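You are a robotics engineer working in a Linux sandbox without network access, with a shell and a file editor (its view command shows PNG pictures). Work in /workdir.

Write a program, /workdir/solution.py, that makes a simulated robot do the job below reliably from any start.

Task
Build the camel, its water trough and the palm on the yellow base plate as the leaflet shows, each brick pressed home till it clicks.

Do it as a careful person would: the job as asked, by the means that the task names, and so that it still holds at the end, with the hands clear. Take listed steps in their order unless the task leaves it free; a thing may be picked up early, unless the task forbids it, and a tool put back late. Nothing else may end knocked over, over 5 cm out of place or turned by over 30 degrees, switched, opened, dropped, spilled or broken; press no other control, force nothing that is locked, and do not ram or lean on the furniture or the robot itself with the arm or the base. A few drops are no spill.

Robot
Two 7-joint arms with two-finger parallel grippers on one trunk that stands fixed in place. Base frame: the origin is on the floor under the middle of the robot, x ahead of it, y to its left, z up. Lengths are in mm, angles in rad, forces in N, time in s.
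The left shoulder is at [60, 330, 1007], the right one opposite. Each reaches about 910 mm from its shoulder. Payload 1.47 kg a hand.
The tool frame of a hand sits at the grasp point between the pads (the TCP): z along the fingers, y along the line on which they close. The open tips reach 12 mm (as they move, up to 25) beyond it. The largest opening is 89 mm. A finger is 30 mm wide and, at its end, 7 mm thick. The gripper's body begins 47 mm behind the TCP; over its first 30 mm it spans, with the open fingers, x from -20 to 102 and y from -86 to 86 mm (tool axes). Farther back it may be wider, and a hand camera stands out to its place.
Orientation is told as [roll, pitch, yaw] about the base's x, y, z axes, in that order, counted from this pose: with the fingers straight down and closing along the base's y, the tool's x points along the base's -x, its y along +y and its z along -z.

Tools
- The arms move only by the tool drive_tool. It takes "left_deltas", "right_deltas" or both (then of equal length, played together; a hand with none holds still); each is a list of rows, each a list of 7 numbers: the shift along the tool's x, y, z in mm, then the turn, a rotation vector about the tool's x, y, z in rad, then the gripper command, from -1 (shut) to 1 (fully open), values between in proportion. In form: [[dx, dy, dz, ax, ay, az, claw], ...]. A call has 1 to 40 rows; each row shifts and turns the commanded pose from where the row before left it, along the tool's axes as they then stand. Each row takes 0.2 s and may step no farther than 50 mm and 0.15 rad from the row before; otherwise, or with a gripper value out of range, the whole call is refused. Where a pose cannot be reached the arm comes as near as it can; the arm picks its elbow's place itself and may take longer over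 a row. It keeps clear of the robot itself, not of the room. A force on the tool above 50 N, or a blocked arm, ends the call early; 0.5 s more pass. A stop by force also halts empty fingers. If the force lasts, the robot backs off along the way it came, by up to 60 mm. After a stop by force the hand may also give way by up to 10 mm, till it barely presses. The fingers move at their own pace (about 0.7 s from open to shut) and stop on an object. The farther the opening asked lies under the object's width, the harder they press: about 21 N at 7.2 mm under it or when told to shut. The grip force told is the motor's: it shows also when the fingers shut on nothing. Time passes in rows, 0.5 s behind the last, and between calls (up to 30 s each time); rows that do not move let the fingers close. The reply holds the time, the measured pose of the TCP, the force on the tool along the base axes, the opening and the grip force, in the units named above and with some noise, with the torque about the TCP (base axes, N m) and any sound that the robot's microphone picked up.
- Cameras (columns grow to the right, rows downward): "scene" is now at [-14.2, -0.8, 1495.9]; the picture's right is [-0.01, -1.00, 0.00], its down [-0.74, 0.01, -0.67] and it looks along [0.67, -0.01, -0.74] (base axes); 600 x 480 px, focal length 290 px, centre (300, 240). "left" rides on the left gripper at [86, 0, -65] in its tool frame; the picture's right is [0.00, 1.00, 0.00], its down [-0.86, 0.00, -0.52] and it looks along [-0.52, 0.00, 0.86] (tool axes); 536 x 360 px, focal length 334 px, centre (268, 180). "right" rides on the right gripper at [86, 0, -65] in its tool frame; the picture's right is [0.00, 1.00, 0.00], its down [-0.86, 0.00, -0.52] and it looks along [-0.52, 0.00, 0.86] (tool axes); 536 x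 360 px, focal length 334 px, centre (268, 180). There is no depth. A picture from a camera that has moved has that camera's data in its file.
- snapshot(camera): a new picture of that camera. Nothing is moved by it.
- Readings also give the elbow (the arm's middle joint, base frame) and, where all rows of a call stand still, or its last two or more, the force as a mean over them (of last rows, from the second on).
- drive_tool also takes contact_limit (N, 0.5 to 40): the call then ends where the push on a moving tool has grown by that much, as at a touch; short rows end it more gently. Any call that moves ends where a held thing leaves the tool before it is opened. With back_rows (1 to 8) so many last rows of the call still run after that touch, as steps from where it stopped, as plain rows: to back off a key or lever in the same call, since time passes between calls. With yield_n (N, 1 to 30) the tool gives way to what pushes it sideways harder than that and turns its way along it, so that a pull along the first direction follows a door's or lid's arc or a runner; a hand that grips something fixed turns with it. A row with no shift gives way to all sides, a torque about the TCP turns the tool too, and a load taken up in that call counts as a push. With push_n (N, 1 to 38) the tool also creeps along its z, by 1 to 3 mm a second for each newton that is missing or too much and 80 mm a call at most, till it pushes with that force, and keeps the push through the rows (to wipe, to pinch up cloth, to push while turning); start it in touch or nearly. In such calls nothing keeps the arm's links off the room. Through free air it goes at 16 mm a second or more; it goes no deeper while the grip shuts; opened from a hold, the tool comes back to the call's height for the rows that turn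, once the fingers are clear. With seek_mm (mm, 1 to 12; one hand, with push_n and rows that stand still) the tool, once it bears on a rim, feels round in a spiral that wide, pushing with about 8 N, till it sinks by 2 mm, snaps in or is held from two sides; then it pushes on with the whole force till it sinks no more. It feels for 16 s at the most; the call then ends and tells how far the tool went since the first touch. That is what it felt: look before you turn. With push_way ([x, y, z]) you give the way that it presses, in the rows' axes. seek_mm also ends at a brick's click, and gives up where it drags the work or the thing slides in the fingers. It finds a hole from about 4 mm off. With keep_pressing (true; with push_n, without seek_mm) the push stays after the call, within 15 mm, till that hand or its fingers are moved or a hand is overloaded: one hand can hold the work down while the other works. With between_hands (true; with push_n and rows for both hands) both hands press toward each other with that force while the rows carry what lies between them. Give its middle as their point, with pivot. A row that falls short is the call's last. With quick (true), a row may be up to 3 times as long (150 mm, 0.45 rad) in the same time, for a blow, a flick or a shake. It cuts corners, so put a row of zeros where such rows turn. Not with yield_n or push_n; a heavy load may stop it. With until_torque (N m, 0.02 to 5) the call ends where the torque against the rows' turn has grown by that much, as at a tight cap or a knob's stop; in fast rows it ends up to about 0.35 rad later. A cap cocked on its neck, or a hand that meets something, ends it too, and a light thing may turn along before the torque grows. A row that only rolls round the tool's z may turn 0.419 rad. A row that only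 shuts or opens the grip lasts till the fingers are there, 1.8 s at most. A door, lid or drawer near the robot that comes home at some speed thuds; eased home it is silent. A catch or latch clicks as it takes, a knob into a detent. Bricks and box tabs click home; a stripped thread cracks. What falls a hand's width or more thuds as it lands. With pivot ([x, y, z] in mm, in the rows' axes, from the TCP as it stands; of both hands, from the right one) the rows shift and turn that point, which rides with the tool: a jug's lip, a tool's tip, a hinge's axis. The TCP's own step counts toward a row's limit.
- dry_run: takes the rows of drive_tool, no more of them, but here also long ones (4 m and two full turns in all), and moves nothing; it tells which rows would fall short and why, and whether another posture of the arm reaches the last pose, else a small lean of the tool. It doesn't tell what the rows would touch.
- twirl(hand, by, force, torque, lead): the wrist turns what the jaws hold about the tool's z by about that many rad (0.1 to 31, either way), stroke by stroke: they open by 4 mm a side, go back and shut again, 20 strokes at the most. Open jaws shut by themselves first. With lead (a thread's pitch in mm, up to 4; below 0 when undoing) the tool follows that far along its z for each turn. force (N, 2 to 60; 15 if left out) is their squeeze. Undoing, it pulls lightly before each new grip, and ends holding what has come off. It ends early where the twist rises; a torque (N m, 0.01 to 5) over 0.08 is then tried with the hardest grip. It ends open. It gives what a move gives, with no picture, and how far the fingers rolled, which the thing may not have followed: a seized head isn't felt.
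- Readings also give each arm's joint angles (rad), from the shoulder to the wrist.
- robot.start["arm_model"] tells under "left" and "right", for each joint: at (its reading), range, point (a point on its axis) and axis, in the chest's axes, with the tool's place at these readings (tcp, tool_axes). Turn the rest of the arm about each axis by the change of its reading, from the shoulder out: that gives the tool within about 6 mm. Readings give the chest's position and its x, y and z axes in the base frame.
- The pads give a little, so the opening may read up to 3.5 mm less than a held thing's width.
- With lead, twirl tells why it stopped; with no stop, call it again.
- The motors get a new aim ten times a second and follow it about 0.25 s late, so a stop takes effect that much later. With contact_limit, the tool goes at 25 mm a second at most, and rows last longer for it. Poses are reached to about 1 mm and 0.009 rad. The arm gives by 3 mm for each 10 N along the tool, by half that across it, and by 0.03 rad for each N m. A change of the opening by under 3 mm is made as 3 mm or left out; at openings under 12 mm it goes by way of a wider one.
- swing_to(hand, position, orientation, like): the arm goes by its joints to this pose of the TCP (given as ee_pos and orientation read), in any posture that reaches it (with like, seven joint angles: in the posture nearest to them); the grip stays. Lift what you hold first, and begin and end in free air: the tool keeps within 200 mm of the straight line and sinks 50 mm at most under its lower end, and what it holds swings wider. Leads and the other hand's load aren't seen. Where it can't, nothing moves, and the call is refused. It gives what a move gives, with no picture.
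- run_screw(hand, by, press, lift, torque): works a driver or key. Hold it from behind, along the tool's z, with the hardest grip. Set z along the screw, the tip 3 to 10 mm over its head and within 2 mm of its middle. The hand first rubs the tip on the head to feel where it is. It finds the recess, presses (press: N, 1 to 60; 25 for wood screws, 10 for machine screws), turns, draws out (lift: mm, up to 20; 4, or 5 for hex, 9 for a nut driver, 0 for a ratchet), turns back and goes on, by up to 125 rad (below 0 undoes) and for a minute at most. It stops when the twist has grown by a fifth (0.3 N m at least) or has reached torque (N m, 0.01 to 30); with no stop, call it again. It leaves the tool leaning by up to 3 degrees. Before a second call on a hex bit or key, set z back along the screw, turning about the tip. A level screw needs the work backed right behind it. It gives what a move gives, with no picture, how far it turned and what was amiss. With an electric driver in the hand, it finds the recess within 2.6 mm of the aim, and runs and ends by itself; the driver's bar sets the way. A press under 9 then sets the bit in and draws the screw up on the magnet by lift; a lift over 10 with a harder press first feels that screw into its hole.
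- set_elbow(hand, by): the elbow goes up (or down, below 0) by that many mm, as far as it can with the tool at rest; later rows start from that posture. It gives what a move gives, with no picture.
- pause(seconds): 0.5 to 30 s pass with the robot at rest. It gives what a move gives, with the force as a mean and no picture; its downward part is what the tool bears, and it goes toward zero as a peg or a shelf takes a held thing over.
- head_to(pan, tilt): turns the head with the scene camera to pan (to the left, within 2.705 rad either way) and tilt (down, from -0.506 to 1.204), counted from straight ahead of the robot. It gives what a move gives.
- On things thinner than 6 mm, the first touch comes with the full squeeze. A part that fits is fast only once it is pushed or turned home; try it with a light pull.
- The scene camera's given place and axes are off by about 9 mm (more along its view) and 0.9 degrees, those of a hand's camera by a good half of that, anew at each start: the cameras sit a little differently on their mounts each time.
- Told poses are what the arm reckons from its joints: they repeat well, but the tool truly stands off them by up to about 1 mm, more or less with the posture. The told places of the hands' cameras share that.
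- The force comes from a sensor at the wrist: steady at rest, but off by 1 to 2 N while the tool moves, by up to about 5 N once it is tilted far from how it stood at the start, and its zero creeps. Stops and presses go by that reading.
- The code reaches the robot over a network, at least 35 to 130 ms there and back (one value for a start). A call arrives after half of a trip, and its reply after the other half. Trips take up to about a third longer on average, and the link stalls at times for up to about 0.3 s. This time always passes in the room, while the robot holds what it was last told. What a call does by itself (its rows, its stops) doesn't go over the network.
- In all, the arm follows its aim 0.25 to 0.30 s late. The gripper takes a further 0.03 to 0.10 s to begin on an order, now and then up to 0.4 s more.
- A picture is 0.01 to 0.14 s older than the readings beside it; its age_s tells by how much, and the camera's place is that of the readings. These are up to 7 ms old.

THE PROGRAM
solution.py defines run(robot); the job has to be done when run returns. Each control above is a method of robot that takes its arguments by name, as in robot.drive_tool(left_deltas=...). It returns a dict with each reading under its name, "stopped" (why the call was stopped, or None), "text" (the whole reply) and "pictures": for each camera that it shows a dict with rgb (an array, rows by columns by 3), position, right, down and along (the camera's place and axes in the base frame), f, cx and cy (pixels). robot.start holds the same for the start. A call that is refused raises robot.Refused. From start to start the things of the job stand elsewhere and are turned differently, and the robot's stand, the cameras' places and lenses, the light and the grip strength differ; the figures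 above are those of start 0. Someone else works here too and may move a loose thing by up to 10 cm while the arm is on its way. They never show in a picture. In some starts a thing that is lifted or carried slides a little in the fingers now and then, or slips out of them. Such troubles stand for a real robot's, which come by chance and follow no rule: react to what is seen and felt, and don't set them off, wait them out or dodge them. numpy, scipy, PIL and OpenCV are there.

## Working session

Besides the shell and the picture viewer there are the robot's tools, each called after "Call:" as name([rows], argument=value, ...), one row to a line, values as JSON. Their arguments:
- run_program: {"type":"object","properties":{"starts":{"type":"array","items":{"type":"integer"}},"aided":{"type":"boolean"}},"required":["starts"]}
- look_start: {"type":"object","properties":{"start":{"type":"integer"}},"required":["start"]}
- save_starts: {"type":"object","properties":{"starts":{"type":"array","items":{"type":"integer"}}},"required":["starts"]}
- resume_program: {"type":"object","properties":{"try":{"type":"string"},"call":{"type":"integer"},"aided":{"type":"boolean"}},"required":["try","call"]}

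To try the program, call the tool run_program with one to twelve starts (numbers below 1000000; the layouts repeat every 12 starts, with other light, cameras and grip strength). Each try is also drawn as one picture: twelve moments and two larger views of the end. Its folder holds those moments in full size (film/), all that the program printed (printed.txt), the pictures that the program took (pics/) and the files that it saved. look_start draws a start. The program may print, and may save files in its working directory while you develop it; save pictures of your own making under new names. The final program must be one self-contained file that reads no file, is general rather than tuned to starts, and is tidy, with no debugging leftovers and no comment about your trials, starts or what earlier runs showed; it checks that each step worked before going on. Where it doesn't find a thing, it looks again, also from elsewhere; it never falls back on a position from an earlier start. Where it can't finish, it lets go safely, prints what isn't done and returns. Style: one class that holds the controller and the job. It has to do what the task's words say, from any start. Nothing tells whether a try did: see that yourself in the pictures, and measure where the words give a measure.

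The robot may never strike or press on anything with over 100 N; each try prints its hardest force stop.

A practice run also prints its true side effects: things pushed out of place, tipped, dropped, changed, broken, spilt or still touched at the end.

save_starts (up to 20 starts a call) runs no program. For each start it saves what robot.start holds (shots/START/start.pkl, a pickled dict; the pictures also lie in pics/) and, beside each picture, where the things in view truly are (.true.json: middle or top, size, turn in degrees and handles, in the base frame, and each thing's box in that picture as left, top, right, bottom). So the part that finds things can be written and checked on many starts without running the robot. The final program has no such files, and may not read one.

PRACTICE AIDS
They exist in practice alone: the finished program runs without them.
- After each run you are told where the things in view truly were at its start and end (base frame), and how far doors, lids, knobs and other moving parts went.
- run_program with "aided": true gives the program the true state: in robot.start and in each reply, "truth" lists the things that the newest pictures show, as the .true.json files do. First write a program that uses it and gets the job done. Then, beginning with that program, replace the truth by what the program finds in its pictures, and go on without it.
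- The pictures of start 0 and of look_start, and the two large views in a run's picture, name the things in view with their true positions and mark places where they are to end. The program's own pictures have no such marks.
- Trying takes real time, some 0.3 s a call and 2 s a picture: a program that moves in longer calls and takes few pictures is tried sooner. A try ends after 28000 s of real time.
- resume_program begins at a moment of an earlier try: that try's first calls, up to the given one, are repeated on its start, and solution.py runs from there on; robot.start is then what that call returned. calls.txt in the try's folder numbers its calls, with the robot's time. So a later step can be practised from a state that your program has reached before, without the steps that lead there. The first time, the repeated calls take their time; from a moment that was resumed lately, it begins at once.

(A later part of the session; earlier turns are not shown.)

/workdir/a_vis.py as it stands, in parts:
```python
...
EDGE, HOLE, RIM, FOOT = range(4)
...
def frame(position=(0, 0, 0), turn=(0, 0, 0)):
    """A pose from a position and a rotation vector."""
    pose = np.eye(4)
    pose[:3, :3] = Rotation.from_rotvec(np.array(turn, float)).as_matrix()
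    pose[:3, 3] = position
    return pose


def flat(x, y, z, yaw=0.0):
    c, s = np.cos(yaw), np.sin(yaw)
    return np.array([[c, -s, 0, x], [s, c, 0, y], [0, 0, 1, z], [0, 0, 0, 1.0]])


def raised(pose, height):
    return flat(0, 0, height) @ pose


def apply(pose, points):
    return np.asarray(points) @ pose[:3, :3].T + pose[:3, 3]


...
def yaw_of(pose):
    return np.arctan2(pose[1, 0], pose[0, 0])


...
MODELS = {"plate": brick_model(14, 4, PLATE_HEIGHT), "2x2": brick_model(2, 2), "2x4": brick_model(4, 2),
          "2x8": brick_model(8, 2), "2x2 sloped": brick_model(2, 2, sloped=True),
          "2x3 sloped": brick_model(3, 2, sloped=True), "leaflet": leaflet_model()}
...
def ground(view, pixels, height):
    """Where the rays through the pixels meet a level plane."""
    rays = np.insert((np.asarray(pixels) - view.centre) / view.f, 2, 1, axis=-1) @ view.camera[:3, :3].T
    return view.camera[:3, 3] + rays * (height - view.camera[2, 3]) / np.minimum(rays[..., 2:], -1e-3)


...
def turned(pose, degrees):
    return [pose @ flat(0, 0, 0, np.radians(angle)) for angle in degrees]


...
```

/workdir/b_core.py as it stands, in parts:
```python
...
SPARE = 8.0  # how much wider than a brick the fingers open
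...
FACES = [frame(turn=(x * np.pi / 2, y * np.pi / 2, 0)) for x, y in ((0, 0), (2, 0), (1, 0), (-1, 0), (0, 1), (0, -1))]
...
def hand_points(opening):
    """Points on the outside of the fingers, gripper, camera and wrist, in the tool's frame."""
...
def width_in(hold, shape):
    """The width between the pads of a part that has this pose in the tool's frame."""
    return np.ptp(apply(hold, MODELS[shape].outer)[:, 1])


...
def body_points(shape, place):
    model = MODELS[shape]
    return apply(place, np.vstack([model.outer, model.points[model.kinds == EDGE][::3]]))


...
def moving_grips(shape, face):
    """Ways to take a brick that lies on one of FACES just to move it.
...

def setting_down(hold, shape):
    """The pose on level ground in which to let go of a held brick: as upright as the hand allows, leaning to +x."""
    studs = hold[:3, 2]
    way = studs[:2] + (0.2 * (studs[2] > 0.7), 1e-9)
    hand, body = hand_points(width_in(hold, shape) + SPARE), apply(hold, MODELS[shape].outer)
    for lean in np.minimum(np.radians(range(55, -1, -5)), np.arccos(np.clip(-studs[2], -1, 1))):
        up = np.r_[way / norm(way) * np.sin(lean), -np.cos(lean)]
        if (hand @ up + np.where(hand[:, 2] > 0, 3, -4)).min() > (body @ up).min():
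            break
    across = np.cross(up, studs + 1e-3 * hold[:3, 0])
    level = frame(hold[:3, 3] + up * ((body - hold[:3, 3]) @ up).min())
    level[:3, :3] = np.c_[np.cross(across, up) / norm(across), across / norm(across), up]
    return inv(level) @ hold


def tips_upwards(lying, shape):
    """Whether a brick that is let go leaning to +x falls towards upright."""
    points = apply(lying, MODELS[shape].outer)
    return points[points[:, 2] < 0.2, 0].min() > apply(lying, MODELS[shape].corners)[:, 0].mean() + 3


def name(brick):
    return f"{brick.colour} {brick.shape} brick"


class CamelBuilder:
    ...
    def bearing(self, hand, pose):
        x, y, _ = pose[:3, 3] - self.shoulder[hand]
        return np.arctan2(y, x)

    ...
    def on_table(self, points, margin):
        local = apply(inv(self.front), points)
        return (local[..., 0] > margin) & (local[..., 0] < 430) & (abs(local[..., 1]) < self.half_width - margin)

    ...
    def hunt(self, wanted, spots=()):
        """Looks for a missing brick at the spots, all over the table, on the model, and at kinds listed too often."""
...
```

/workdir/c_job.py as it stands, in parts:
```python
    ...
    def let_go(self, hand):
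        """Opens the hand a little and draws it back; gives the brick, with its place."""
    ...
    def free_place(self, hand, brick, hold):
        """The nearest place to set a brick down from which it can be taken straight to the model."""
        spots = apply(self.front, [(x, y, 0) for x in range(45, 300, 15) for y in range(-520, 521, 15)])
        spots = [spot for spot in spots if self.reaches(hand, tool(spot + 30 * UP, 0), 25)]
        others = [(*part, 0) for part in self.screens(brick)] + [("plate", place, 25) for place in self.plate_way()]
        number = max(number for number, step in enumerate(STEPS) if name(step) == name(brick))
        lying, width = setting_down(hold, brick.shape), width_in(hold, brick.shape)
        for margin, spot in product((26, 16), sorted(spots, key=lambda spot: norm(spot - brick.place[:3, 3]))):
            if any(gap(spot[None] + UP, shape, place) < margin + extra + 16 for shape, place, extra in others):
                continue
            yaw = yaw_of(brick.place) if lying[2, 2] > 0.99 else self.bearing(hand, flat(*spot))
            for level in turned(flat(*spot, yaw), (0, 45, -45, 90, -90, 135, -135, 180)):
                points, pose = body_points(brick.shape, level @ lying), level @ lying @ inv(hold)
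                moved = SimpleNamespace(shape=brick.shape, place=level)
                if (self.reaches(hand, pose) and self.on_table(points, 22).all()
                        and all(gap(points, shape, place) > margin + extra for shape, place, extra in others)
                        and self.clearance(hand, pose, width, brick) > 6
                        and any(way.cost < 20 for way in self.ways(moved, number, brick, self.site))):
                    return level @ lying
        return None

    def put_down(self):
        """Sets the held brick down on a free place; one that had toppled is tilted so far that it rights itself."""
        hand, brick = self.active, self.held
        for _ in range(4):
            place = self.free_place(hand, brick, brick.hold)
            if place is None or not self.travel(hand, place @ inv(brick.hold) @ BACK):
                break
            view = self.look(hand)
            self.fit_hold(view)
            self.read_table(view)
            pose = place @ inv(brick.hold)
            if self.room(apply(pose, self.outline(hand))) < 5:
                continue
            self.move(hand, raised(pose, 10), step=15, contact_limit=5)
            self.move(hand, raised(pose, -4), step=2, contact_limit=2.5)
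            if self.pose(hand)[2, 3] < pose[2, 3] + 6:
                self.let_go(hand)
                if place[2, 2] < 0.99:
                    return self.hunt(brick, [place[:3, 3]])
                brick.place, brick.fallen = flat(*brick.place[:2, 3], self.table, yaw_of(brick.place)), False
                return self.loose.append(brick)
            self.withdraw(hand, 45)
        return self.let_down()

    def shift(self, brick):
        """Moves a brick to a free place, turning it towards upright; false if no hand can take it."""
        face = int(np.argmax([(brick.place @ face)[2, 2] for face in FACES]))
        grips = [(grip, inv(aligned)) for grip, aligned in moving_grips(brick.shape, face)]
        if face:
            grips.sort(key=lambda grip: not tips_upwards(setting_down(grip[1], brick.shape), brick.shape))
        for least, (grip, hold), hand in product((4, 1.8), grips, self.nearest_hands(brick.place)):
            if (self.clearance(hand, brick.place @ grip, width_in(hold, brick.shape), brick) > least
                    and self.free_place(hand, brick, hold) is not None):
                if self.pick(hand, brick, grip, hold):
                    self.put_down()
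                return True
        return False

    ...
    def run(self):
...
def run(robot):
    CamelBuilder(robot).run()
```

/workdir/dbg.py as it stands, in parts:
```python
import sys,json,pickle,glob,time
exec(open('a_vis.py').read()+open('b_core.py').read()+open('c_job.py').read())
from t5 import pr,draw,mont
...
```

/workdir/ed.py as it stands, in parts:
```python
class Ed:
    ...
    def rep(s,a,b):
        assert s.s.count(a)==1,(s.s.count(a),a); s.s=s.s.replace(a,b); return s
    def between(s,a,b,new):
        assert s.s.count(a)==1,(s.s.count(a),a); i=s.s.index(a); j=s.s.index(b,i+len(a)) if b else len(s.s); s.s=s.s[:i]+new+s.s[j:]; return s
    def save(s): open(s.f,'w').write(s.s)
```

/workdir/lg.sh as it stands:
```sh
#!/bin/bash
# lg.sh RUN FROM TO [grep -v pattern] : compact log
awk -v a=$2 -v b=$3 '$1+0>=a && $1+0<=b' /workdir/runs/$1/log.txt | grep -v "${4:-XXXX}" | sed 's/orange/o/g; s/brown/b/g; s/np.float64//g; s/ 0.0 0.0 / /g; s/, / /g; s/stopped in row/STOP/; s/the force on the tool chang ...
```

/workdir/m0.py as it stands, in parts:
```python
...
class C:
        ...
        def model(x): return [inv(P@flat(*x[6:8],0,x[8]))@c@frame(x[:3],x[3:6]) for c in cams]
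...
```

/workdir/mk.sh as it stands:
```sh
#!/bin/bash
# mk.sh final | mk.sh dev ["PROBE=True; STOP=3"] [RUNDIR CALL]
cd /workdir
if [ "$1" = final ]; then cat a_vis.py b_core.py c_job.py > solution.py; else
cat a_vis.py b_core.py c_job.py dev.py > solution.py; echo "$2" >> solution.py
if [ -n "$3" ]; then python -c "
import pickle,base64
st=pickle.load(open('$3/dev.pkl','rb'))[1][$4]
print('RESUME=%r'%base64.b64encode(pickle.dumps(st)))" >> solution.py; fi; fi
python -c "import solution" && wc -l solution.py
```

```bash
cd /workdir && cat > e_7a.py <<'EOF'
from ed import Ed
e=Ed('b_core.py')
e.between('def setting_down(hold, shape):','def name(brick):','''def resting_face(place):
    """Which of FACES is nearest to lying on the ground."""
    return int(np.argmax([(place @ face)[2, 2] for face in FACES]))


def setting_down(hold, shape):
    """The pose over level ground in which to let go of a held brick: as upright as the hand allows, leaning to +x."""
    studs = hold[:3, 2]
    way = studs[:2] + (0.2 * (studs[2] > 0.7), 1e-9)
    hand, body = hand_points(width_in(hold, shape) + SPARE), apply(hold, MODELS[shape].outer)
    for lean in np.minimum(np.radians(range(60, -1, -5)), np.arccos(np.clip(-studs[2], -1, 1))):
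        up = np.r_[way / norm(way) * np.sin(lean), -np.cos(lean)]
        lowest = min((hand @ up - np.where(hand[:, 2] > 0, 1, 8)).min(), (body @ up).min())
        if lowest > (body @ up).min() - 4:
            break
    across = np.cross(up, studs + 1e-3 * hold[:3, 0])
    level = frame(hold[:3, 3] + up * (lowest - hold[:3, 3] @ up))
    level[:3, :3] = np.c_[np.cross(across, up) / norm(across), across / norm(across), up]
    return inv(level) @ hold


''')
e.rep("np.vstack([model.outer, model.points[model.kinds == EDGE][::3]])","np.vstack([model.outer, model.corners.mean(0), model.points[model.kinds == EDGE][::3]])")
e.save()
EOF
cat ed.py; python e_7a.py; grep -n "def name\|def setting_down\|def resting_face\|tips_upwards" *.py | head
```

```text
class Ed:
    def __init__(s,f): s.f=f; s.s=open(f).read()
    def rep(s,a,b):
        assert s.s.count(a)==1,(s.s.count(a),a); s.s=s.s.replace(a,b); return s
    def between(s,a,b,new):
        assert s.s.count(a)==1,(s.s.count(a),a); i=s.s.index(a); j=s.s.index(b,i+len(a)) if b else len(s.s); s.s=s.s[:i]+new+s.s[j:]; return s
    def save(s): open(s.f,'w').write(s.s)
b_core.py:171:def resting_face(place):
b_core.py:176:def setting_down(hold, shape):
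b_core.py:192:def name(brick):
c_job.py:123:            grips.sort(key=lambda grip: not tips_upwards(setting_down(grip[1], brick.shape), brick.shape))
e_7a.py:3:e.between('def setting_down(hold, shape):','def name(brick):','''def resting_face(place):
e_7a.py:8:def setting_down(hold, shape):
solution.py:615:def setting_down(hold, shape):
solution.py:630:def tips_upwards(lying, shape):
solution.py:636:def name(brick):
solution.py:1316:            grips.sort(key=lambda grip: not tips_upwards(setting_down(grip[1], brick.shape), brick.shape))
```

```bash
cd /workdir && cat > e_7b.py <<'EOF'
from ed import Ed
e=Ed('c_job.py')
e.rep('''        lying, width = setting_down(hold, brick.shape), width_in(hold, brick.shape)
''','''        lying, width = setting_down(hold, brick.shape), width_in(hold, brick.shape)
        upright = lying[2, 2] > 0.99 and hold[2, 2] < -0.8
        turns, edge = ((0, 45, -45, 90, -90, 135, -135, 180), 22) if upright else ((0, 45, -45), 50)
''')
e.rep('''            yaw = yaw_of(brick.place) if lying[2, 2] > 0.99 else self.bearing(hand, flat(*spot))
            for level in turned(flat(*spot, yaw), (0, 45, -45, 90, -90, 135, -135, 180)):
''','''            yaw = yaw_of(brick.place) if upright else self.bearing(hand, flat(*spot))
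            for level in turned(flat(*spot, yaw), turns):
''')
e.rep("self.on_table(points, 22).all()","self.on_table(points, edge).all()")
e.rep('''                self.let_go(hand)
                if place[2, 2] < 0.99:
                    return self.hunt(brick, [place[:3, 3]])
                brick.place, brick.fallen = flat(*brick.place[:2, 3], self.table, yaw_of(brick.place)), False
                return self.loose.append(brick)
''','''                self.let_go(hand)
                face = resting_face(place)
                if (place @ FACES[face])[2, 2] < 0.99:
                    return self.hunt(brick, [place[:3, 3]])
                brick.place, brick.fallen = settled(brick.shape, brick.place, self.table), face > 0
                return self.loose.append(brick)
''')
e.rep('''        face = int(np.argmax([(brick.place @ face)[2, 2] for face in FACES]))
''','''        face = resting_face(brick.place)
''')
e.rep("grips.sort(key=lambda grip: not tips_upwards(setting_down(grip[1], brick.shape), brick.shape))",
      "grips.sort(key=lambda grip: -round(setting_down(grip[1], brick.shape)[2, 2], 2))")
e.save()
e=Ed('b_core.py')
e.rep('''def setting_down(hold, shape):''','''def settled(shape, place, table):
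    """The pose of a brick that has sunk onto its lowest face."""
    face = FACES[resting_face(place)]
    place = flat(*place[:3, 3], yaw_of(place @ face)) @ inv(face)
    return raised(place, table - apply(place, MODELS[shape].outer)[:, 2].min())


def setting_down(hold, shape):''')
e.save()
EOF
python e_7b.py; cat > t33.py <<'EOF'
from dbg import *
for shape in MODELS:
    if shape in('plate','leaflet'): continue
    for face in range(6):
        G=[(g,inv(a)) for g,a in moving_grips(shape,face)]
        L=[setting_down(h,shape) for g,h in G]
        t=[(round(np.degrees(np.arccos(np.clip(l[2,2],-1,1)))), round(np.degrees(np.arccos(-(l@inv(h))[2,2]))), round(apply(l,MODELS[shape].outer)[:,2].min(),1)) for l,(g,h) in zip(L,G)]
        if face: t.sort(key=lambda x:x[0])
        print(shape,face,len(G),[tuple(map(float,x)) for x in t[:1]+t[len(t)//10:len(t)//10+1]+t[len(t)//4:len(t)//4+1]+t[-1:]])
EOF
python t33.py
```

```text
2x2 0 168 [(0.0, 0.0, 0.0), (0.0, 20.0, 0.0), (0.0, 10.0, 0.0), (0.0, 30.0, -0.0)]
2x2 1 168 [(100.0, 50.0, 3.7), (105.0, 55.0, 3.7), (110.0, 60.0, 3.9), (130.0, 60.0, 0.0)]
2x2 2 168 [(15.0, 45.0, 2.4), (25.0, 35.0, -0.0), (30.0, 60.0, 0.8), (80.0, 40.0, 0.0)]
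2x2 3 168 [(15.0, 45.0, 2.4), (25.0, 35.0, -0.0), (30.0, 60.0, 0.8), (80.0, 40.0, -0.0)]
2x2 4 168 [(15.0, 45.0, 2.4), (25.0, 35.0, 0.0), (30.0, 60.0, 0.8), (80.0, 40.0, -0.0)]
2x2 5 168 [(15.0, 45.0, 2.4), (25.0, 35.0, -0.0), (30.0, 60.0, 0.8), (80.0, 40.0, -0.0)]
2x4 0 168 [(0.0, 0.0, 0.0), (0.0, 20.0, 0.0), (0.0, 10.0, 0.0), (0.0, 30.0, -0.0)]
2x4 1 168 [(90.0, 60.0, 0.0), (100.0, 60.0, 0.0), (110.0, 60.0, 0.0), (130.0, 60.0, 0.0)]
2x4 2 168 [(15.0, 45.0, 3.6), (25.0, 35.0, 2.1), (30.0, 60.0, -0.0), (80.0, 40.0, 0.3)]
2x4 3 168 [(15.0, 45.0, 3.6), (25.0, 35.0, 2.1), (30.0, 60.0, -0.0), (80.0, 40.0, 0.3)]
2x4 4 168 [(10.0, 60.0, 3.2), (20.0, 60.0, -0.0), (30.0, 60.0, 0.0), (65.0, 55.0, 0.0)]
2x4 5 168 [(10.0, 60.0, 3.2), (20.0, 60.0, 0.0), (30.0, 60.0, 0.0), (65.0, 55.0, 0.0)]
2x8 0 252 [(0.0, 0.0, 0.0), (0.0, 30.0, 0.0), (0.0, 0.0, 0.0), (0.0, 30.0, -0.0)]
2x8 1 252 [(90.0, 60.0, 0.0), (90.0, 60.0, 0.0), (100.0, 60.0, 0.0), (130.0, 60.0, 0.0)]
2x8 2 252 [(30.0, 60.0, 2.5), (30.0, 60.0, 3.5), (30.0, 60.0, 0.0), (40.0, 50.0, 2.9)]
2x8 3 252 [(30.0, 60.0, 2.5), (30.0, 60.0, 3.5), (30.0, 60.0, 0.0), (40.0, 50.0, 2.9)]
2x8 4 168 [(5.0, 55.0, 1.1), (15.0, 45.0, -0.0), (30.0, 60.0, 0.0), (60.0, 60.0, -0.0)]
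2x8 5 168 [(5.0, 55.0, 1.1), (15.0, 45.0, -0.0), (30.0, 60.0, -0.0), (60.0, 60.0, -0.0)]
2x2 sloped 0 98 [(0.0, 0.0, 0.0), (0.0, 20.0, 0.0), (0.0, 0.0, -0.0), (0.0, 30.0, -0.0)]
2x2 sloped 1 98 [(100.0, 50.0, 3.7), (105.0, 55.0, 3.7), (115.0, 35.0, 3.7), (165.0, 15.0, 2.6)]
2x2 sloped 2 14 [(20.0, 40.0, 2.2), (25.0, 45.0, 2.4), (30.0, 60.0, -0.0), (80.0, 40.0, 0.0)]
2x2 sloped 3 14 [(20.0, 40.0, 2.2), (25.0, 45.0, 2.4), (30.0, 60.0, -0.0), (80.0, 40.0, -0.0)]
2x2 sloped 4 84 [(15.0, 45.0, 2.4), (20.0, 60.0, 3.5), (30.0, 60.0, -0.0), (80.0, 40.0, 0.0)]
2x2 sloped 5 84 [(15.0, 45.0, 2.4), (20.0, 60.0, 3.5), (30.0, 60.0, -0.0), (80.0, 40.0, -0.0)]
2x3 sloped 0 98 [(0.0, 0.0, 0.0), (0.0, 20.0, -0.0), (0.0, 0.0, -0.0), (0.0, 30.0, 0.0)]
2x3 sloped 1 98 [(90.0, 60.0, 0.0), (90.0, 60.0, 0.0), (105.0, 45.0, 3.4), (165.0, 5.0, 1.8)]
2x3 sloped 2 14 [(20.0, 40.0, 1.6), (25.0, 45.0, 1.9), (30.0, 60.0, 0.0), (80.0, 40.0, -0.0)]
2x3 sloped 3 14 [(20.0, 40.0, 1.6), (25.0, 45.0, 1.9), (30.0, 60.0, -0.0), (80.0, 40.0, -0.0)]
2x3 sloped 4 84 [(10.0, 50.0, 2.8), (15.0, 45.0, 0.5), (25.0, 35.0, 0.0), (70.0, 50.0, 0.4)]
2x3 sloped 5 84 [(10.0, 50.0, 2.8), (15.0, 45.0, 0.5), (25.0, 35.0, 0.0), (70.0, 50.0, 0.4)]
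```

```bash
cd /workdir
./mk.sh dev "DROP=0.35; STOP=7"
```

```text
1823 solution.py
```

Call:
run_program(starts=[0,2,5,6,10], aided=true)

```text
start 0: the program ran to its end; ended at 591 s after 373 calls; force stops 0; side effects: none; picture: runs/017_start0/film.png
truly, at the start (base frame, mm): yellow base plate middle [703.0, -20.0, 745.0], turned -113.0 degrees; brown two-by-two brick middle [598.0, -106.0, 752.0], turned 91.0 degrees; brown two-by-two brick middle [632.0, -339.0, 752.0], turned -82.0 degrees; blue two-by-two brick middle [586.0, -197.0, 752.0], turned -76.0 degrees; orange two-by-two brick middle [758.0, 145.0, 752.0], turned -107.0 degrees; orange two-by-two brick middle [660.0, -197.0, 752.0], turned 97.0 degrees; orange two-by-eight brick middle [648.0, 274.0, 752.0], turned -97.0 degrees; orange two-by-two sloped brick middle [800.0, -174.0, 752.0], turned -70.0 degrees; red two-by-two brick middle [579.0, 357.0, 752.0], turned 107.0 degrees; orange two-by-two sloped brick middle [557.0, 294.0, 752.0], turned 94.0 degrees; orange two-by-two brick middle [690.0, -311.0, 752.0], turned -87.0 degrees; white two-by-two brick middle [637.0, -399.0, 752.0], turned -102.0 degrees; orange two-by-two brick middle [681.0, 467.0, 752.0], turned -113.0 degrees; orange two-by-three sloped brick middle [645.0, -463.0, 752.0], turned -108.0 degrees; brown two-by-two brick middle [724.0, 312.0, 752.0], turned 78.0 degrees; brown two-by-two brick middle [546.0, -322.0, 752.0], turned -83.0 degrees
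truly, at the end (base frame, mm): yellow base plate middle [597.0, 18.0, 745.0], turned -90.0 degrees; brown two-by-two brick middle [789.0, -223.0, 752.0], turned 80.0 degrees; brown two-by-two brick middle [632.0, -339.0, 752.0], turned -82.0 degrees; blue two-by-two brick middle [597.0, -30.0, 758.0], turned -90.0 degrees; orange two-by-two brick middle [758.0, 145.0, 752.0], turned -107.0 degrees; orange two-by-two brick middle [597.0, 98.0, 777.0], turned 90.0 degrees; orange two-by-eight brick middle [597.0, 50.0, 797.0], turned -90.0 degrees; orange two-by-two sloped brick middle [800.0, -174.0, 752.0], turned -70.0 degrees; red two-by-two brick middle [579.0, 357.0, 752.0], turned 107.0 degrees; orange two-by-two sloped brick middle [597.0, 98.0, 816.0], turned 90.0 degrees; orange two-by-two brick middle [597.0, 34.0, 777.0], turned 180.0 degrees; white two-by-two brick middle [637.0, -399.0, 752.0], turned -102.0 degrees; orange two-by-two brick middle [681.0, 467.0, 752.0], turned -113.0 degrees; orange two-by-three sloped brick middle [645.0, -463.0, 752.0], turned -108.0 degrees; brown two-by-two brick middle [724.0, 312.0, 752.0], turned 78.0 degrees; brown two-by-two brick middle [597.0, 98.0, 758.0], turned -90.0 degrees
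Looking again, because the brown 2x2 brick has slipped out of the right hand.
Looking again, because the orange 2x2 brick has slipped out of the right hand.
Not finished, because dev stop. Bricks not built in: red 2x2 brick, orange 2x2 sloped brick, white 2x2 brick, orange 2x2 brick, orange 2x2 brick, orange 2x3 sloped brick, brown 2x2 brick, brown 2x2 brick, brown 2x2 brick, brown 2x2 brick, green 2x4 brick, green 2x4 brick, green 2x2 brick.
built 7 calls 373 clock 590.9 cpu 89

start 2: the program ran to its end; ended at 1745 s after 941 calls; force stops 0; side effects: none; picture: runs/017_start2/film.png
truly, at the start (base frame, mm): yellow base plate middle [717.0, -10.0, 745.0], turned -122.0 degrees; brown two-by-two brick middle [651.0, -199.0, 752.0], turned 73.0 degrees; brown two-by-two brick middle [716.0, -377.0, 752.0], turned -67.0 degrees; blue two-by-two brick middle [570.0, -95.0, 752.0], turned -126.0 degrees; orange two-by-two brick middle [718.0, 232.0, 752.0], turned -76.0 degrees; orange two-by-two brick middle [736.0, -288.0, 752.0], turned 82.0 degrees; orange two-by-eight brick middle [773.0, 227.0, 752.0], turned -88.0 degrees; orange two-by-two sloped brick middle [732.0, -217.0, 752.0], turned -73.0 degrees; red two-by-two brick middle [590.0, 353.0, 752.0], turned 94.0 degrees; orange two-by-two sloped brick middle [658.0, 229.0, 752.0], turned 95.0 degrees; orange two-by-two brick middle [551.0, -208.0, 752.0], turned -70.0 degrees; white two-by-two brick middle [667.0, -307.0, 752.0], turned -90.0 degrees; orange two-by-two brick middle [643.0, 360.0, 752.0], turned -105.0 degrees; orange two-by-three sloped brick middle [572.0, -452.0, 752.0], turned -104.0 degrees; brown two-by-two brick middle [666.0, 289.0, 752.0], turned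 86.0 degrees; brown two-by-two brick middle [588.0, -365.0, 752.0], turned -104.0 degrees
truly, at the end (base frame, mm): yellow base plate middle [604.0, 12.0, 745.0], turned -90.0 degrees; brown two-by-two brick middle [604.0, 92.0, 758.0], turned 180.0 degrees; brown two-by-two brick middle [716.0, -377.0, 752.0], turned -67.0 degrees; blue two-by-two brick middle [604.0, -36.0, 758.0], turned 180.0 degrees; orange two-by-two brick middle [718.0, 232.0, 752.0], turned -76.0 degrees; orange two-by-two brick middle [604.0, 28.0, 777.0], turned 90.0 degrees; orange two-by-eight brick middle [604.0, 44.0, 796.0], turned -90.0 degrees; orange two-by-two sloped brick middle [732.0, -217.0, 752.0], turned -73.0 degrees; red two-by-two brick middle [590.0, 353.0, 752.0], turned 94.0 degrees; orange two-by-two sloped brick middle [644.0, 207.0, 746.0], turned -156.0 degrees; orange two-by-two brick middle [604.0, 92.0, 777.0], turned -90.0 degrees; white two-by-two brick middle [667.0, -307.0, 752.0], turned -90.0 degrees; orange two-by-two brick middle [643.0, 360.0, 752.0], turned -105.0 degrees; orange two-by-three sloped brick middle [572.0, -452.0, 752.0], turned -104.0 degrees; brown two-by-two brick middle [604.0, 28.0, 758.0], turned 90.0 degrees; brown two-by-two brick middle [588.0, -365.0, 752.0], turned -104.0 degrees
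Looking again, because the blue 2x2 brick has slipped out of the right hand.
Looking again, because the brown 2x2 brick has slipped out of the right hand.
Looking again, because the brown 2x2 brick has slipped out of the left hand.
Looking again, because the orange 2x2 brick has slipped out of the right hand.
Looking again, because the orange 2x8 brick has slipped out of the left hand.
Looking again, because the orange 2x2 sloped brick has slipped out of the left hand.
Not finished, because the orange 2x2 sloped brick can't be put in place. Bricks not built in: orange 2x2 sloped brick, red 2x2 brick, orange 2x2 sloped brick, white 2x2 brick, orange 2x2 brick, orange 2x2 brick, orange 2x3 sloped brick, brown 2x2 brick, brown 2x2 brick, brown 2x2 brick, brown 2x2 brick, green 2x4 brick, green 2x4 brick, green 2x2 brick.
built 6 calls 941 clock 1744.9 cpu 443

start 5: the program ran to its end; ended at 968 s after 524 calls; force stops 0; side effects: brick camel on the floor; picture: runs/017_start5/film.png
truly, at the start (base frame, mm): yellow base plate middle [684.0, 22.0, 745.0], turned -55.0 degrees; brown two-by-two brick middle [717.0, -146.0, 752.0], turned 80.0 degrees; brown two-by-two brick middle [641.0, -211.0, 752.0], turned -69.0 degrees; blue two-by-two brick middle [577.0, -125.0, 752.0], turned -93.0 degrees; orange two-by-two brick middle [719.0, 259.0, 752.0], turned -79.0 degrees; orange two-by-two brick middle [742.0, -272.0, 752.0], turned 97.0 degrees; orange two-by-eight brick middle [653.0, 233.0, 752.0], turned -96.0 degrees; orange two-by-two sloped brick middle [697.0, -216.0, 752.0], turned -83.0 degrees; red two-by-two brick middle [601.0, 340.0, 752.0], turned 83.0 degrees; orange two-by-two sloped brick middle [596.0, 271.0, 752.0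], turned 77.0 degrees; orange two-by-two brick middle [651.0, -279.0, 752.0], turned -101.0 degrees; white two-by-two brick middle [702.0, -436.0, 752.0], turned -107.0 degrees; orange two-by-two brick middle [647.0, 444.0, 752.0], turned -101.0 degrees; orange two-by-three sloped brick middle [584.0, -399.0, 752.0], turned -69.0 degrees; brown two-by-two brick middle [783.0, 222.0, 752.0], turned 71.0 degrees; brown two-by-two brick middle [641.0, -334.0, 752.0], turned -71.0 degrees
truly, at the end (base frame, mm): yellow base plate middle [595.0, 31.0, 745.0], turned -90.0 degrees; brown two-by-two brick middle [594.0, 111.0, 758.0], turned 91.0 degrees; blue two-by-two brick middle [595.0, -17.0, 758.0], turned -90.0 degrees; orange two-by-two brick middle [594.0, 111.0, 777.0], turned -90.0 degrees; orange two-by-two brick middle [742.0, -272.0, 752.0], turned 97.0 degrees; orange two-by-eight brick middle [595.0, 63.0, 797.0], turned -90.0 degrees; orange two-by-two sloped brick middle [697.0, -216.0, 752.0], turned -83.0 degrees; red two-by-two brick middle [601.0, 340.0, 752.0], turned 83.0 degrees; orange two-by-two sloped brick middle [594.0, 111.0, 816.0], turned 90.0 degrees; orange two-by-two brick middle [583.0, -284.0, 752.0], turned -102.0 degrees; white two-by-two brick middle [702.0, -436.0, 752.0], turned -107.0 degrees; orange two-by-two brick middle [595.0, 47.0, 777.0], turned -89.0 degrees; orange two-by-three sloped brick middle [584.0, -399.0, 752.0], turned -69.0 degrees; brown two-by-two brick middle [872.0, 234.0, 752.0], turned 54.0 degrees; brown two-by-two brick middle [641.0, -334.0, 752.0], turned -71.0 degrees; brown two-by-two brick middle [585.0, 444.0, 752.0], turned 103.0 degrees
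Looking again, because the brown 2x2 brick has slipped out of the right hand.
Not finished, because dev stop. Bricks not built in: red 2x2 brick, orange 2x2 sloped brick, white 2x2 brick, orange 2x2 brick, orange 2x2 brick, orange 2x3 sloped brick, brown 2x2 brick, brown 2x2 brick, brown 2x2 brick, brown 2x2 brick, green 2x4 brick, green 2x4 brick, green 2x2 brick.
built 7 calls 524 clock 968.4 cpu 328

start 6: the program ran to its end; ended at 544 s after 351 calls; force stops 0; side effects: none; picture: runs/017_start6/film.png
truly, at the start (base frame, mm): yellow base plate middle [682.0, 25.0, 745.0], turned -121.0 degrees; brown two-by-two brick middle [766.0, -192.0, 752.0], turned 99.0 degrees; brown two-by-two brick middle [643.0, -336.0, 752.0], turned -90.0 degrees; blue two-by-two brick middle [639.0, -216.0, 752.0], turned -97.0 degrees; orange two-by-two brick middle [764.0, 198.0, 752.0], turned -92.0 degrees; orange two-by-two brick middle [701.0, -258.0, 752.0], turned 128.0 degrees; orange two-by-eight brick middle [643.0, 226.0, 752.0], turned -82.0 degrees; orange two-by-two sloped brick middle [622.0, -154.0, 752.0], turned -53.0 degrees; red two-by-two brick middle [697.0, 383.0, 752.0], turned 88.0 degrees; orange two-by-two sloped brick middle [635.0, 340.0, 752.0], turned 74.0 degrees; orange two-by-two brick middle [564.0, -211.0, 752.0], turned -77.0 degrees; white two-by-two brick middle [639.0, -397.0, 752.0], turned -78.0 degrees; orange two-by-two brick middle [643.0, 442.0, 752.0], turned -78.0 degrees; orange two-by-three sloped brick middle [554.0, -406.0, 752.0], turned -95.0 degrees; brown two-by-two brick middle [710.0, 296.0, 752.0], turned 103.0 degrees; brown two-by-two brick middle [579.0, -316.0, 752.0], turned -84.0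 degrees
truly, at the end (base frame, mm): yellow base plate middle [598.0, 8.0, 745.0], turned -91.0 degrees; brown two-by-two brick middle [766.0, -192.0, 752.0], turned 99.0 degrees; brown two-by-two brick middle [598.0, 24.0, 758.0], turned -91.0 degrees; blue two-by-two brick middle [596.0, -40.0, 758.0], turned -91.0 degrees; orange two-by-two brick middle [764.0, 198.0, 752.0], turned -92.0 degrees; orange two-by-two brick middle [598.0, 24.0, 777.0], turned 89.0 degrees; orange two-by-eight brick middle [598.0, 40.0, 796.0], turned -91.0 degrees; orange two-by-two sloped brick middle [622.0, -154.0, 752.0], turned -53.0 degrees; red two-by-two brick middle [697.0, 383.0, 752.0], turned 88.0 degrees; orange two-by-two sloped brick middle [600.0, 88.0, 816.0], turned 89.0 degrees; orange two-by-two brick middle [600.0, 88.0, 777.0], turned -92.0 degrees; white two-by-two brick middle [639.0, -397.0, 752.0], turned -78.0 degrees; orange two-by-two brick middle [643.0, 442.0, 752.0], turned -78.0 degrees; orange two-by-three sloped brick middle [554.0, -406.0, 752.0], turned -95.0 degrees; brown two-by-two brick middle [710.0, 296.0, 752.0], turned 103.0 degrees; brown two-by-two brick middle [600.0, 88.0, 758.0], turned -91.0 degrees
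Looking again, because the orange 2x2 brick has slipped out of the right hand.
Looking again, because the orange 2x8 brick has slipped out of the left hand.
Not finished, because dev stop. Bricks not built in: red 2x2 brick, orange 2x2 sloped brick, white 2x2 brick, orange 2x2 brick, orange 2x2 brick, orange 2x3 sloped brick, brown 2x2 brick, brown 2x2 brick, brown 2x2 brick, brown 2x2 brick, green 2x4 brick, green 2x4 brick, green 2x2 brick.
built 7 calls 351 clock 544.3 cpu 93

start 10: the program ran to its end; ended at 5537 s after 1544 calls; force stops 0; side effects: brick camel on the floor; picture: runs/017_start10/film.png
truly, at the start (base frame, mm): yellow base plate middle [665.0, -3.0, 745.0], turned -91.0 degrees; brown two-by-two brick middle [557.0, -139.0, 752.0], turned 68.0 degrees; brown two-by-two brick middle [683.0, -346.0, 752.0], turned -83.0 degrees; blue two-by-two brick middle [624.0, -219.0, 752.0], turned -89.0 degrees; orange two-by-two brick middle [751.0, 125.0, 752.0], turned -123.0 degrees; orange two-by-two brick middle [710.0, -266.0, 752.0], turned 98.0 degrees; orange two-by-eight brick middle [642.0, 298.0, 752.0], turned -91.0 degrees; orange two-by-two sloped brick middle [746.0, -116.0, 752.0], turned -89.0 degrees; red two-by-two brick middle [550.0, 332.0, 752.0], turned 102.0 degrees; orange two-by-two sloped brick middle [563.0, 230.0, 752.0], turned 59.0 degrees; orange two-by-two brick middle [643.0, -270.0, 752.0], turned -89.0 degrees; white two-by-two brick middle [594.0, -395.0, 752.0], turned -102.0 degrees; orange two-by-two brick middle [782.0, 358.0, 752.0], turned -75.0 degrees; orange two-by-three sloped brick middle [706.0, -406.0, 752.0], turned -103.0 degrees; brown two-by-two brick middle [830.0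, 300.0, 752.0], turned 62.0 degrees; brown two-by-two brick middle [576.0, -337.0, 752.0], turned -99.0 degrees
truly, at the end (base frame, mm): yellow base plate middle [595.0, 85.0, 745.0], turned -98.0 degrees; brown two-by-two brick middle [597.0, 100.0, 758.0], turned 82.0 degrees; brown two-by-two brick middle [683.0, -346.0, 752.0], turned -83.0 degrees; blue two-by-two brick middle [589.0, 37.0, 758.0], turned -98.0 degrees; orange two-by-two brick middle [752.0, 124.0, 752.0], turned -122.0 degrees; orange two-by-two brick middle [597.0, 100.0, 777.0], turned 82.0 degrees; orange two-by-eight brick middle [139.0, -410.0, 16.0], turned 156.0 degrees; orange two-by-two sloped brick middle [746.0, -116.0, 752.0], turned -89.0 degrees; red two-by-two brick middle [550.0, 332.0, 752.0], turned 102.0 degrees; orange two-by-two sloped brick middle [563.0, 230.0, 752.0], turned 59.0 degrees; orange two-by-two brick middle [606.0, 164.0, 777.0], turned -8.0 degrees; white two-by-two brick middle [594.0, -395.0, 752.0], turned -102.0 degrees; orange two-by-two brick middle [782.0, 358.0, 752.0], turned -75.0 degrees; orange two-by-three sloped brick middle [706.0, -406.0, 752.0], turned -103.0 degrees; brown two-by-two brick middle [830.0, 300.0, 752.0], turned 62.0 degrees; brown two-by-two brick middle [576.0, -337.0, 752.0], turned -99.0 degrees
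Looking again, because the brown 2x2 brick has slipped out of the left hand.
Looking again, because the orange 2x2 brick has slipped out of the right hand.
Looking again, because the orange 2x2 brick has slipped out of the right hand.
Looking again, because the orange 2x8 brick has slipped out of the left hand.
Not finished, because the orange 2x8 brick can't be put in place. Bricks not built in: orange 2x8 brick, orange 2x2 sloped brick, red 2x2 brick, orange 2x2 sloped brick, white 2x2 brick, orange 2x2 brick, orange 2x2 brick, orange 2x3 sloped brick, brown 2x2 brick, brown 2x2 brick, brown 2x2 brick, brown 2x2 brick, green 2x4 brick, green 2x4 brick, green 2x2 brick.
built 5 calls 1544 clock 5536.5 cpu 18621
```

```bash
cd /workdir; python sm.py 017 | cut -c1-900
```

```text
start0 t 587.2 step 7  | 1: S drop@72 seekT S bring PICKF@116 | 5: drop@244 strayT S seekT | 6: miss(0.2,3.5) aboveT
start2 t 1744.9 step 7  | 0: swing | 1: S drop@70 seekT bring drop@98 strayT S strayT SURVEY@136 strayF strayT S sh | 2: sh drop@219 seekT sh LINEF@257 pd sh | 3: sh | 4: sh | 5: sh drop@365 seekT sh | 6: sh sh swing pd drop@413 seekT sh miss(0.2,3.6) aboveT | 7: sh drop@470 strayT sh S strayT sh S strayT sh S strayT sh S strayT sh S strayT sh S strayT sh S strayT sh S strayT sh S strayT sh S strayT sh S strayT sh S strayT sh S strayT sh S strayT sh S strayT sh S strayT sh S strayT sh S strayT sh S strayT swing
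start5 t 964.7 step 7  | 0: swing | 1: bring | 2: drop@110 strayF SURVEY@124 seekF strayT SURVEY@142 strayT SURVEY@160 S SURVEY@184 SURVEY@193 seekF strayF SURVEY@214 swing strayT S SURVEY@249 SURVEY@258 strayF strayF SURVEY@285 strayF strayT sh strayT PICKF@325 sh | 3: sh | 4: sh | 5: sh | 6: sh miss(0.7,3.1) aboveT | 7: sh miss(0.0,5.4)
start6 t 544.3 step 7  | 0: swing | 1: bring | 5: drop@196 swing strayT S seekT SURVEY@229 | 6: drop@277 seekT miss(0.5,3.1) aboveT | 7: swing
start10 t 5502.9 step 6  | 0: swing | 1: SURVEY@62 bring find@82 S drop@111 strayT S | 3: miss(0.0,3.4) | 4: drop@256 strayT S seekT SURVEY@297 strayF strayF SURVEY@324 | 5: drop@375 strayT S | 6: drop@443 strayT sh PICKF@465 SURVEY@465 strayF strayF strayF SURVEY@501 strayF strayF strayF SURVEY@541 strayF strayF strayF SURVEY@577 strayF strayF strayF SURVEY@617 strayF strayF strayF SURVEY@653 strayF strayF strayF strayF strayF sh PICKF@717 SURVEY@717 strayF strayF SURVEY@744 seekF seekF strayF strayF strayF strayF SURVEY@793 seekT sh sh PICKF@808 SURVEY@808 seekT SURVEY@820 strayF strayF strayF SURVEY@856 strayF strayF strayF SURVEY@896 seekF SURVEY@909 strayF strayF strayF strayF strayF strayT sh strayF SURVEY@989 strayF strayF SURVEY@1016 seekF strayF strayF strayF PICKF@1054 SURVEY@1054 strayT sh PICKF@1081 SURVEY@1081 strayF strayF strayF SURVEY@1117 strayF strayF strayF SURVEY@1157
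```

```bash
cd /workdir
./lg.sh 017_start10 440 468 "LOOK" 230 | head -70
```

```text
 441 770.8 < pick True
 441 770.8 > line_up left way(left <o 2x8 [641.38 299.72 740.46 89.7]> grip[16.0 0.0 29.0 180.0 0.0 180.0] cost 0)
 443 776.5 DEVDROP o 2x8 brick [583.63 180.78 832.3 0.11 -57.3 85.08]
 444 777.9 . l 3 [582.3 164.7 862.1] F [-0.1 -0.2 -0.3] M [0.02 0.01 0.01] w 45.7 g 0.1 thud 
 445 779.6 > let_down
 447 782.3 > hunt <o 2x8 [641.38 299.72 740.46 89.7]> ([583.6 180.79 832.5 ])
 447 782.3 > seek <o 2x8 [641.38 299.72 740.46 89.7]> [583.6 180.79 832.5 ]
 450 788.2 model False [591.65 38.37 740.13 -0.06 -0.06 -96.95] q 0.26
 450 788.2 table 14 new [] gone [] 3.3s
 453 795.9 model False [591.65 38.37 740.13 -0.06 -0.06 -96.95] q 0.32
 453 795.9 table 14 new [] gone [] 3.3s
 456 804.7 model False [591.65 38.37 740.13 -0.06 -0.06 -96.95] q 0.28
 456 804.7 table 14 new [] gone [] 2.2s
 456 804.7 > fit_stray (<view> <view> <view>) <o 2x8 [641.38 299.72 740.46 89.7]> [583.6 180.79 832.5 ]
 456 804.7 < fit_stray True
 456 804.7 < seek True
 456 804.7 == ADVANCE step 6 o 2x8 brick cpu 293
 456 804.7 > shift <o 2x8 [639.01 134.76 757.27 -82.99 -3.9 80.4] FALLEN>
 456 804.7 > pick left <o 2x8 [639.01 134.76 757.27 -82.99 -3.9 80.4] FALLEN> [35.42 -22.13 11.7 -90.0 0.0 10.0] [-31.04 11.7 27.95 90.0 10.0 0.0]
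 459 840.2 table 15 new [] gone [] 4.6s
 461 847.3 . l 1 [640.5 172.2 811.4] F [-0.1 -0.3 0.3] M [0.04 0.0 0.0] w 31.7 g 0.1 STOP 1 (left hand): touch
 465 850.3 table 14 new [] gone [] 4.6s
 465 850.3 < pick False
 465 850.3 < shift True
 465 850.3 == ADVANCE step 6 o 2x8 brick cpu 306
 465 850.3 > hunt <o 2x8 [-32.0 0.0 44.8 0.0]>
 465 850.3 > survey left (45 -45 90 -90 0)
 468 858.8 table 15 new ['<o 2x2 [600.01 164.47 740.46 85.92]>'] gone [] 2.6s
```

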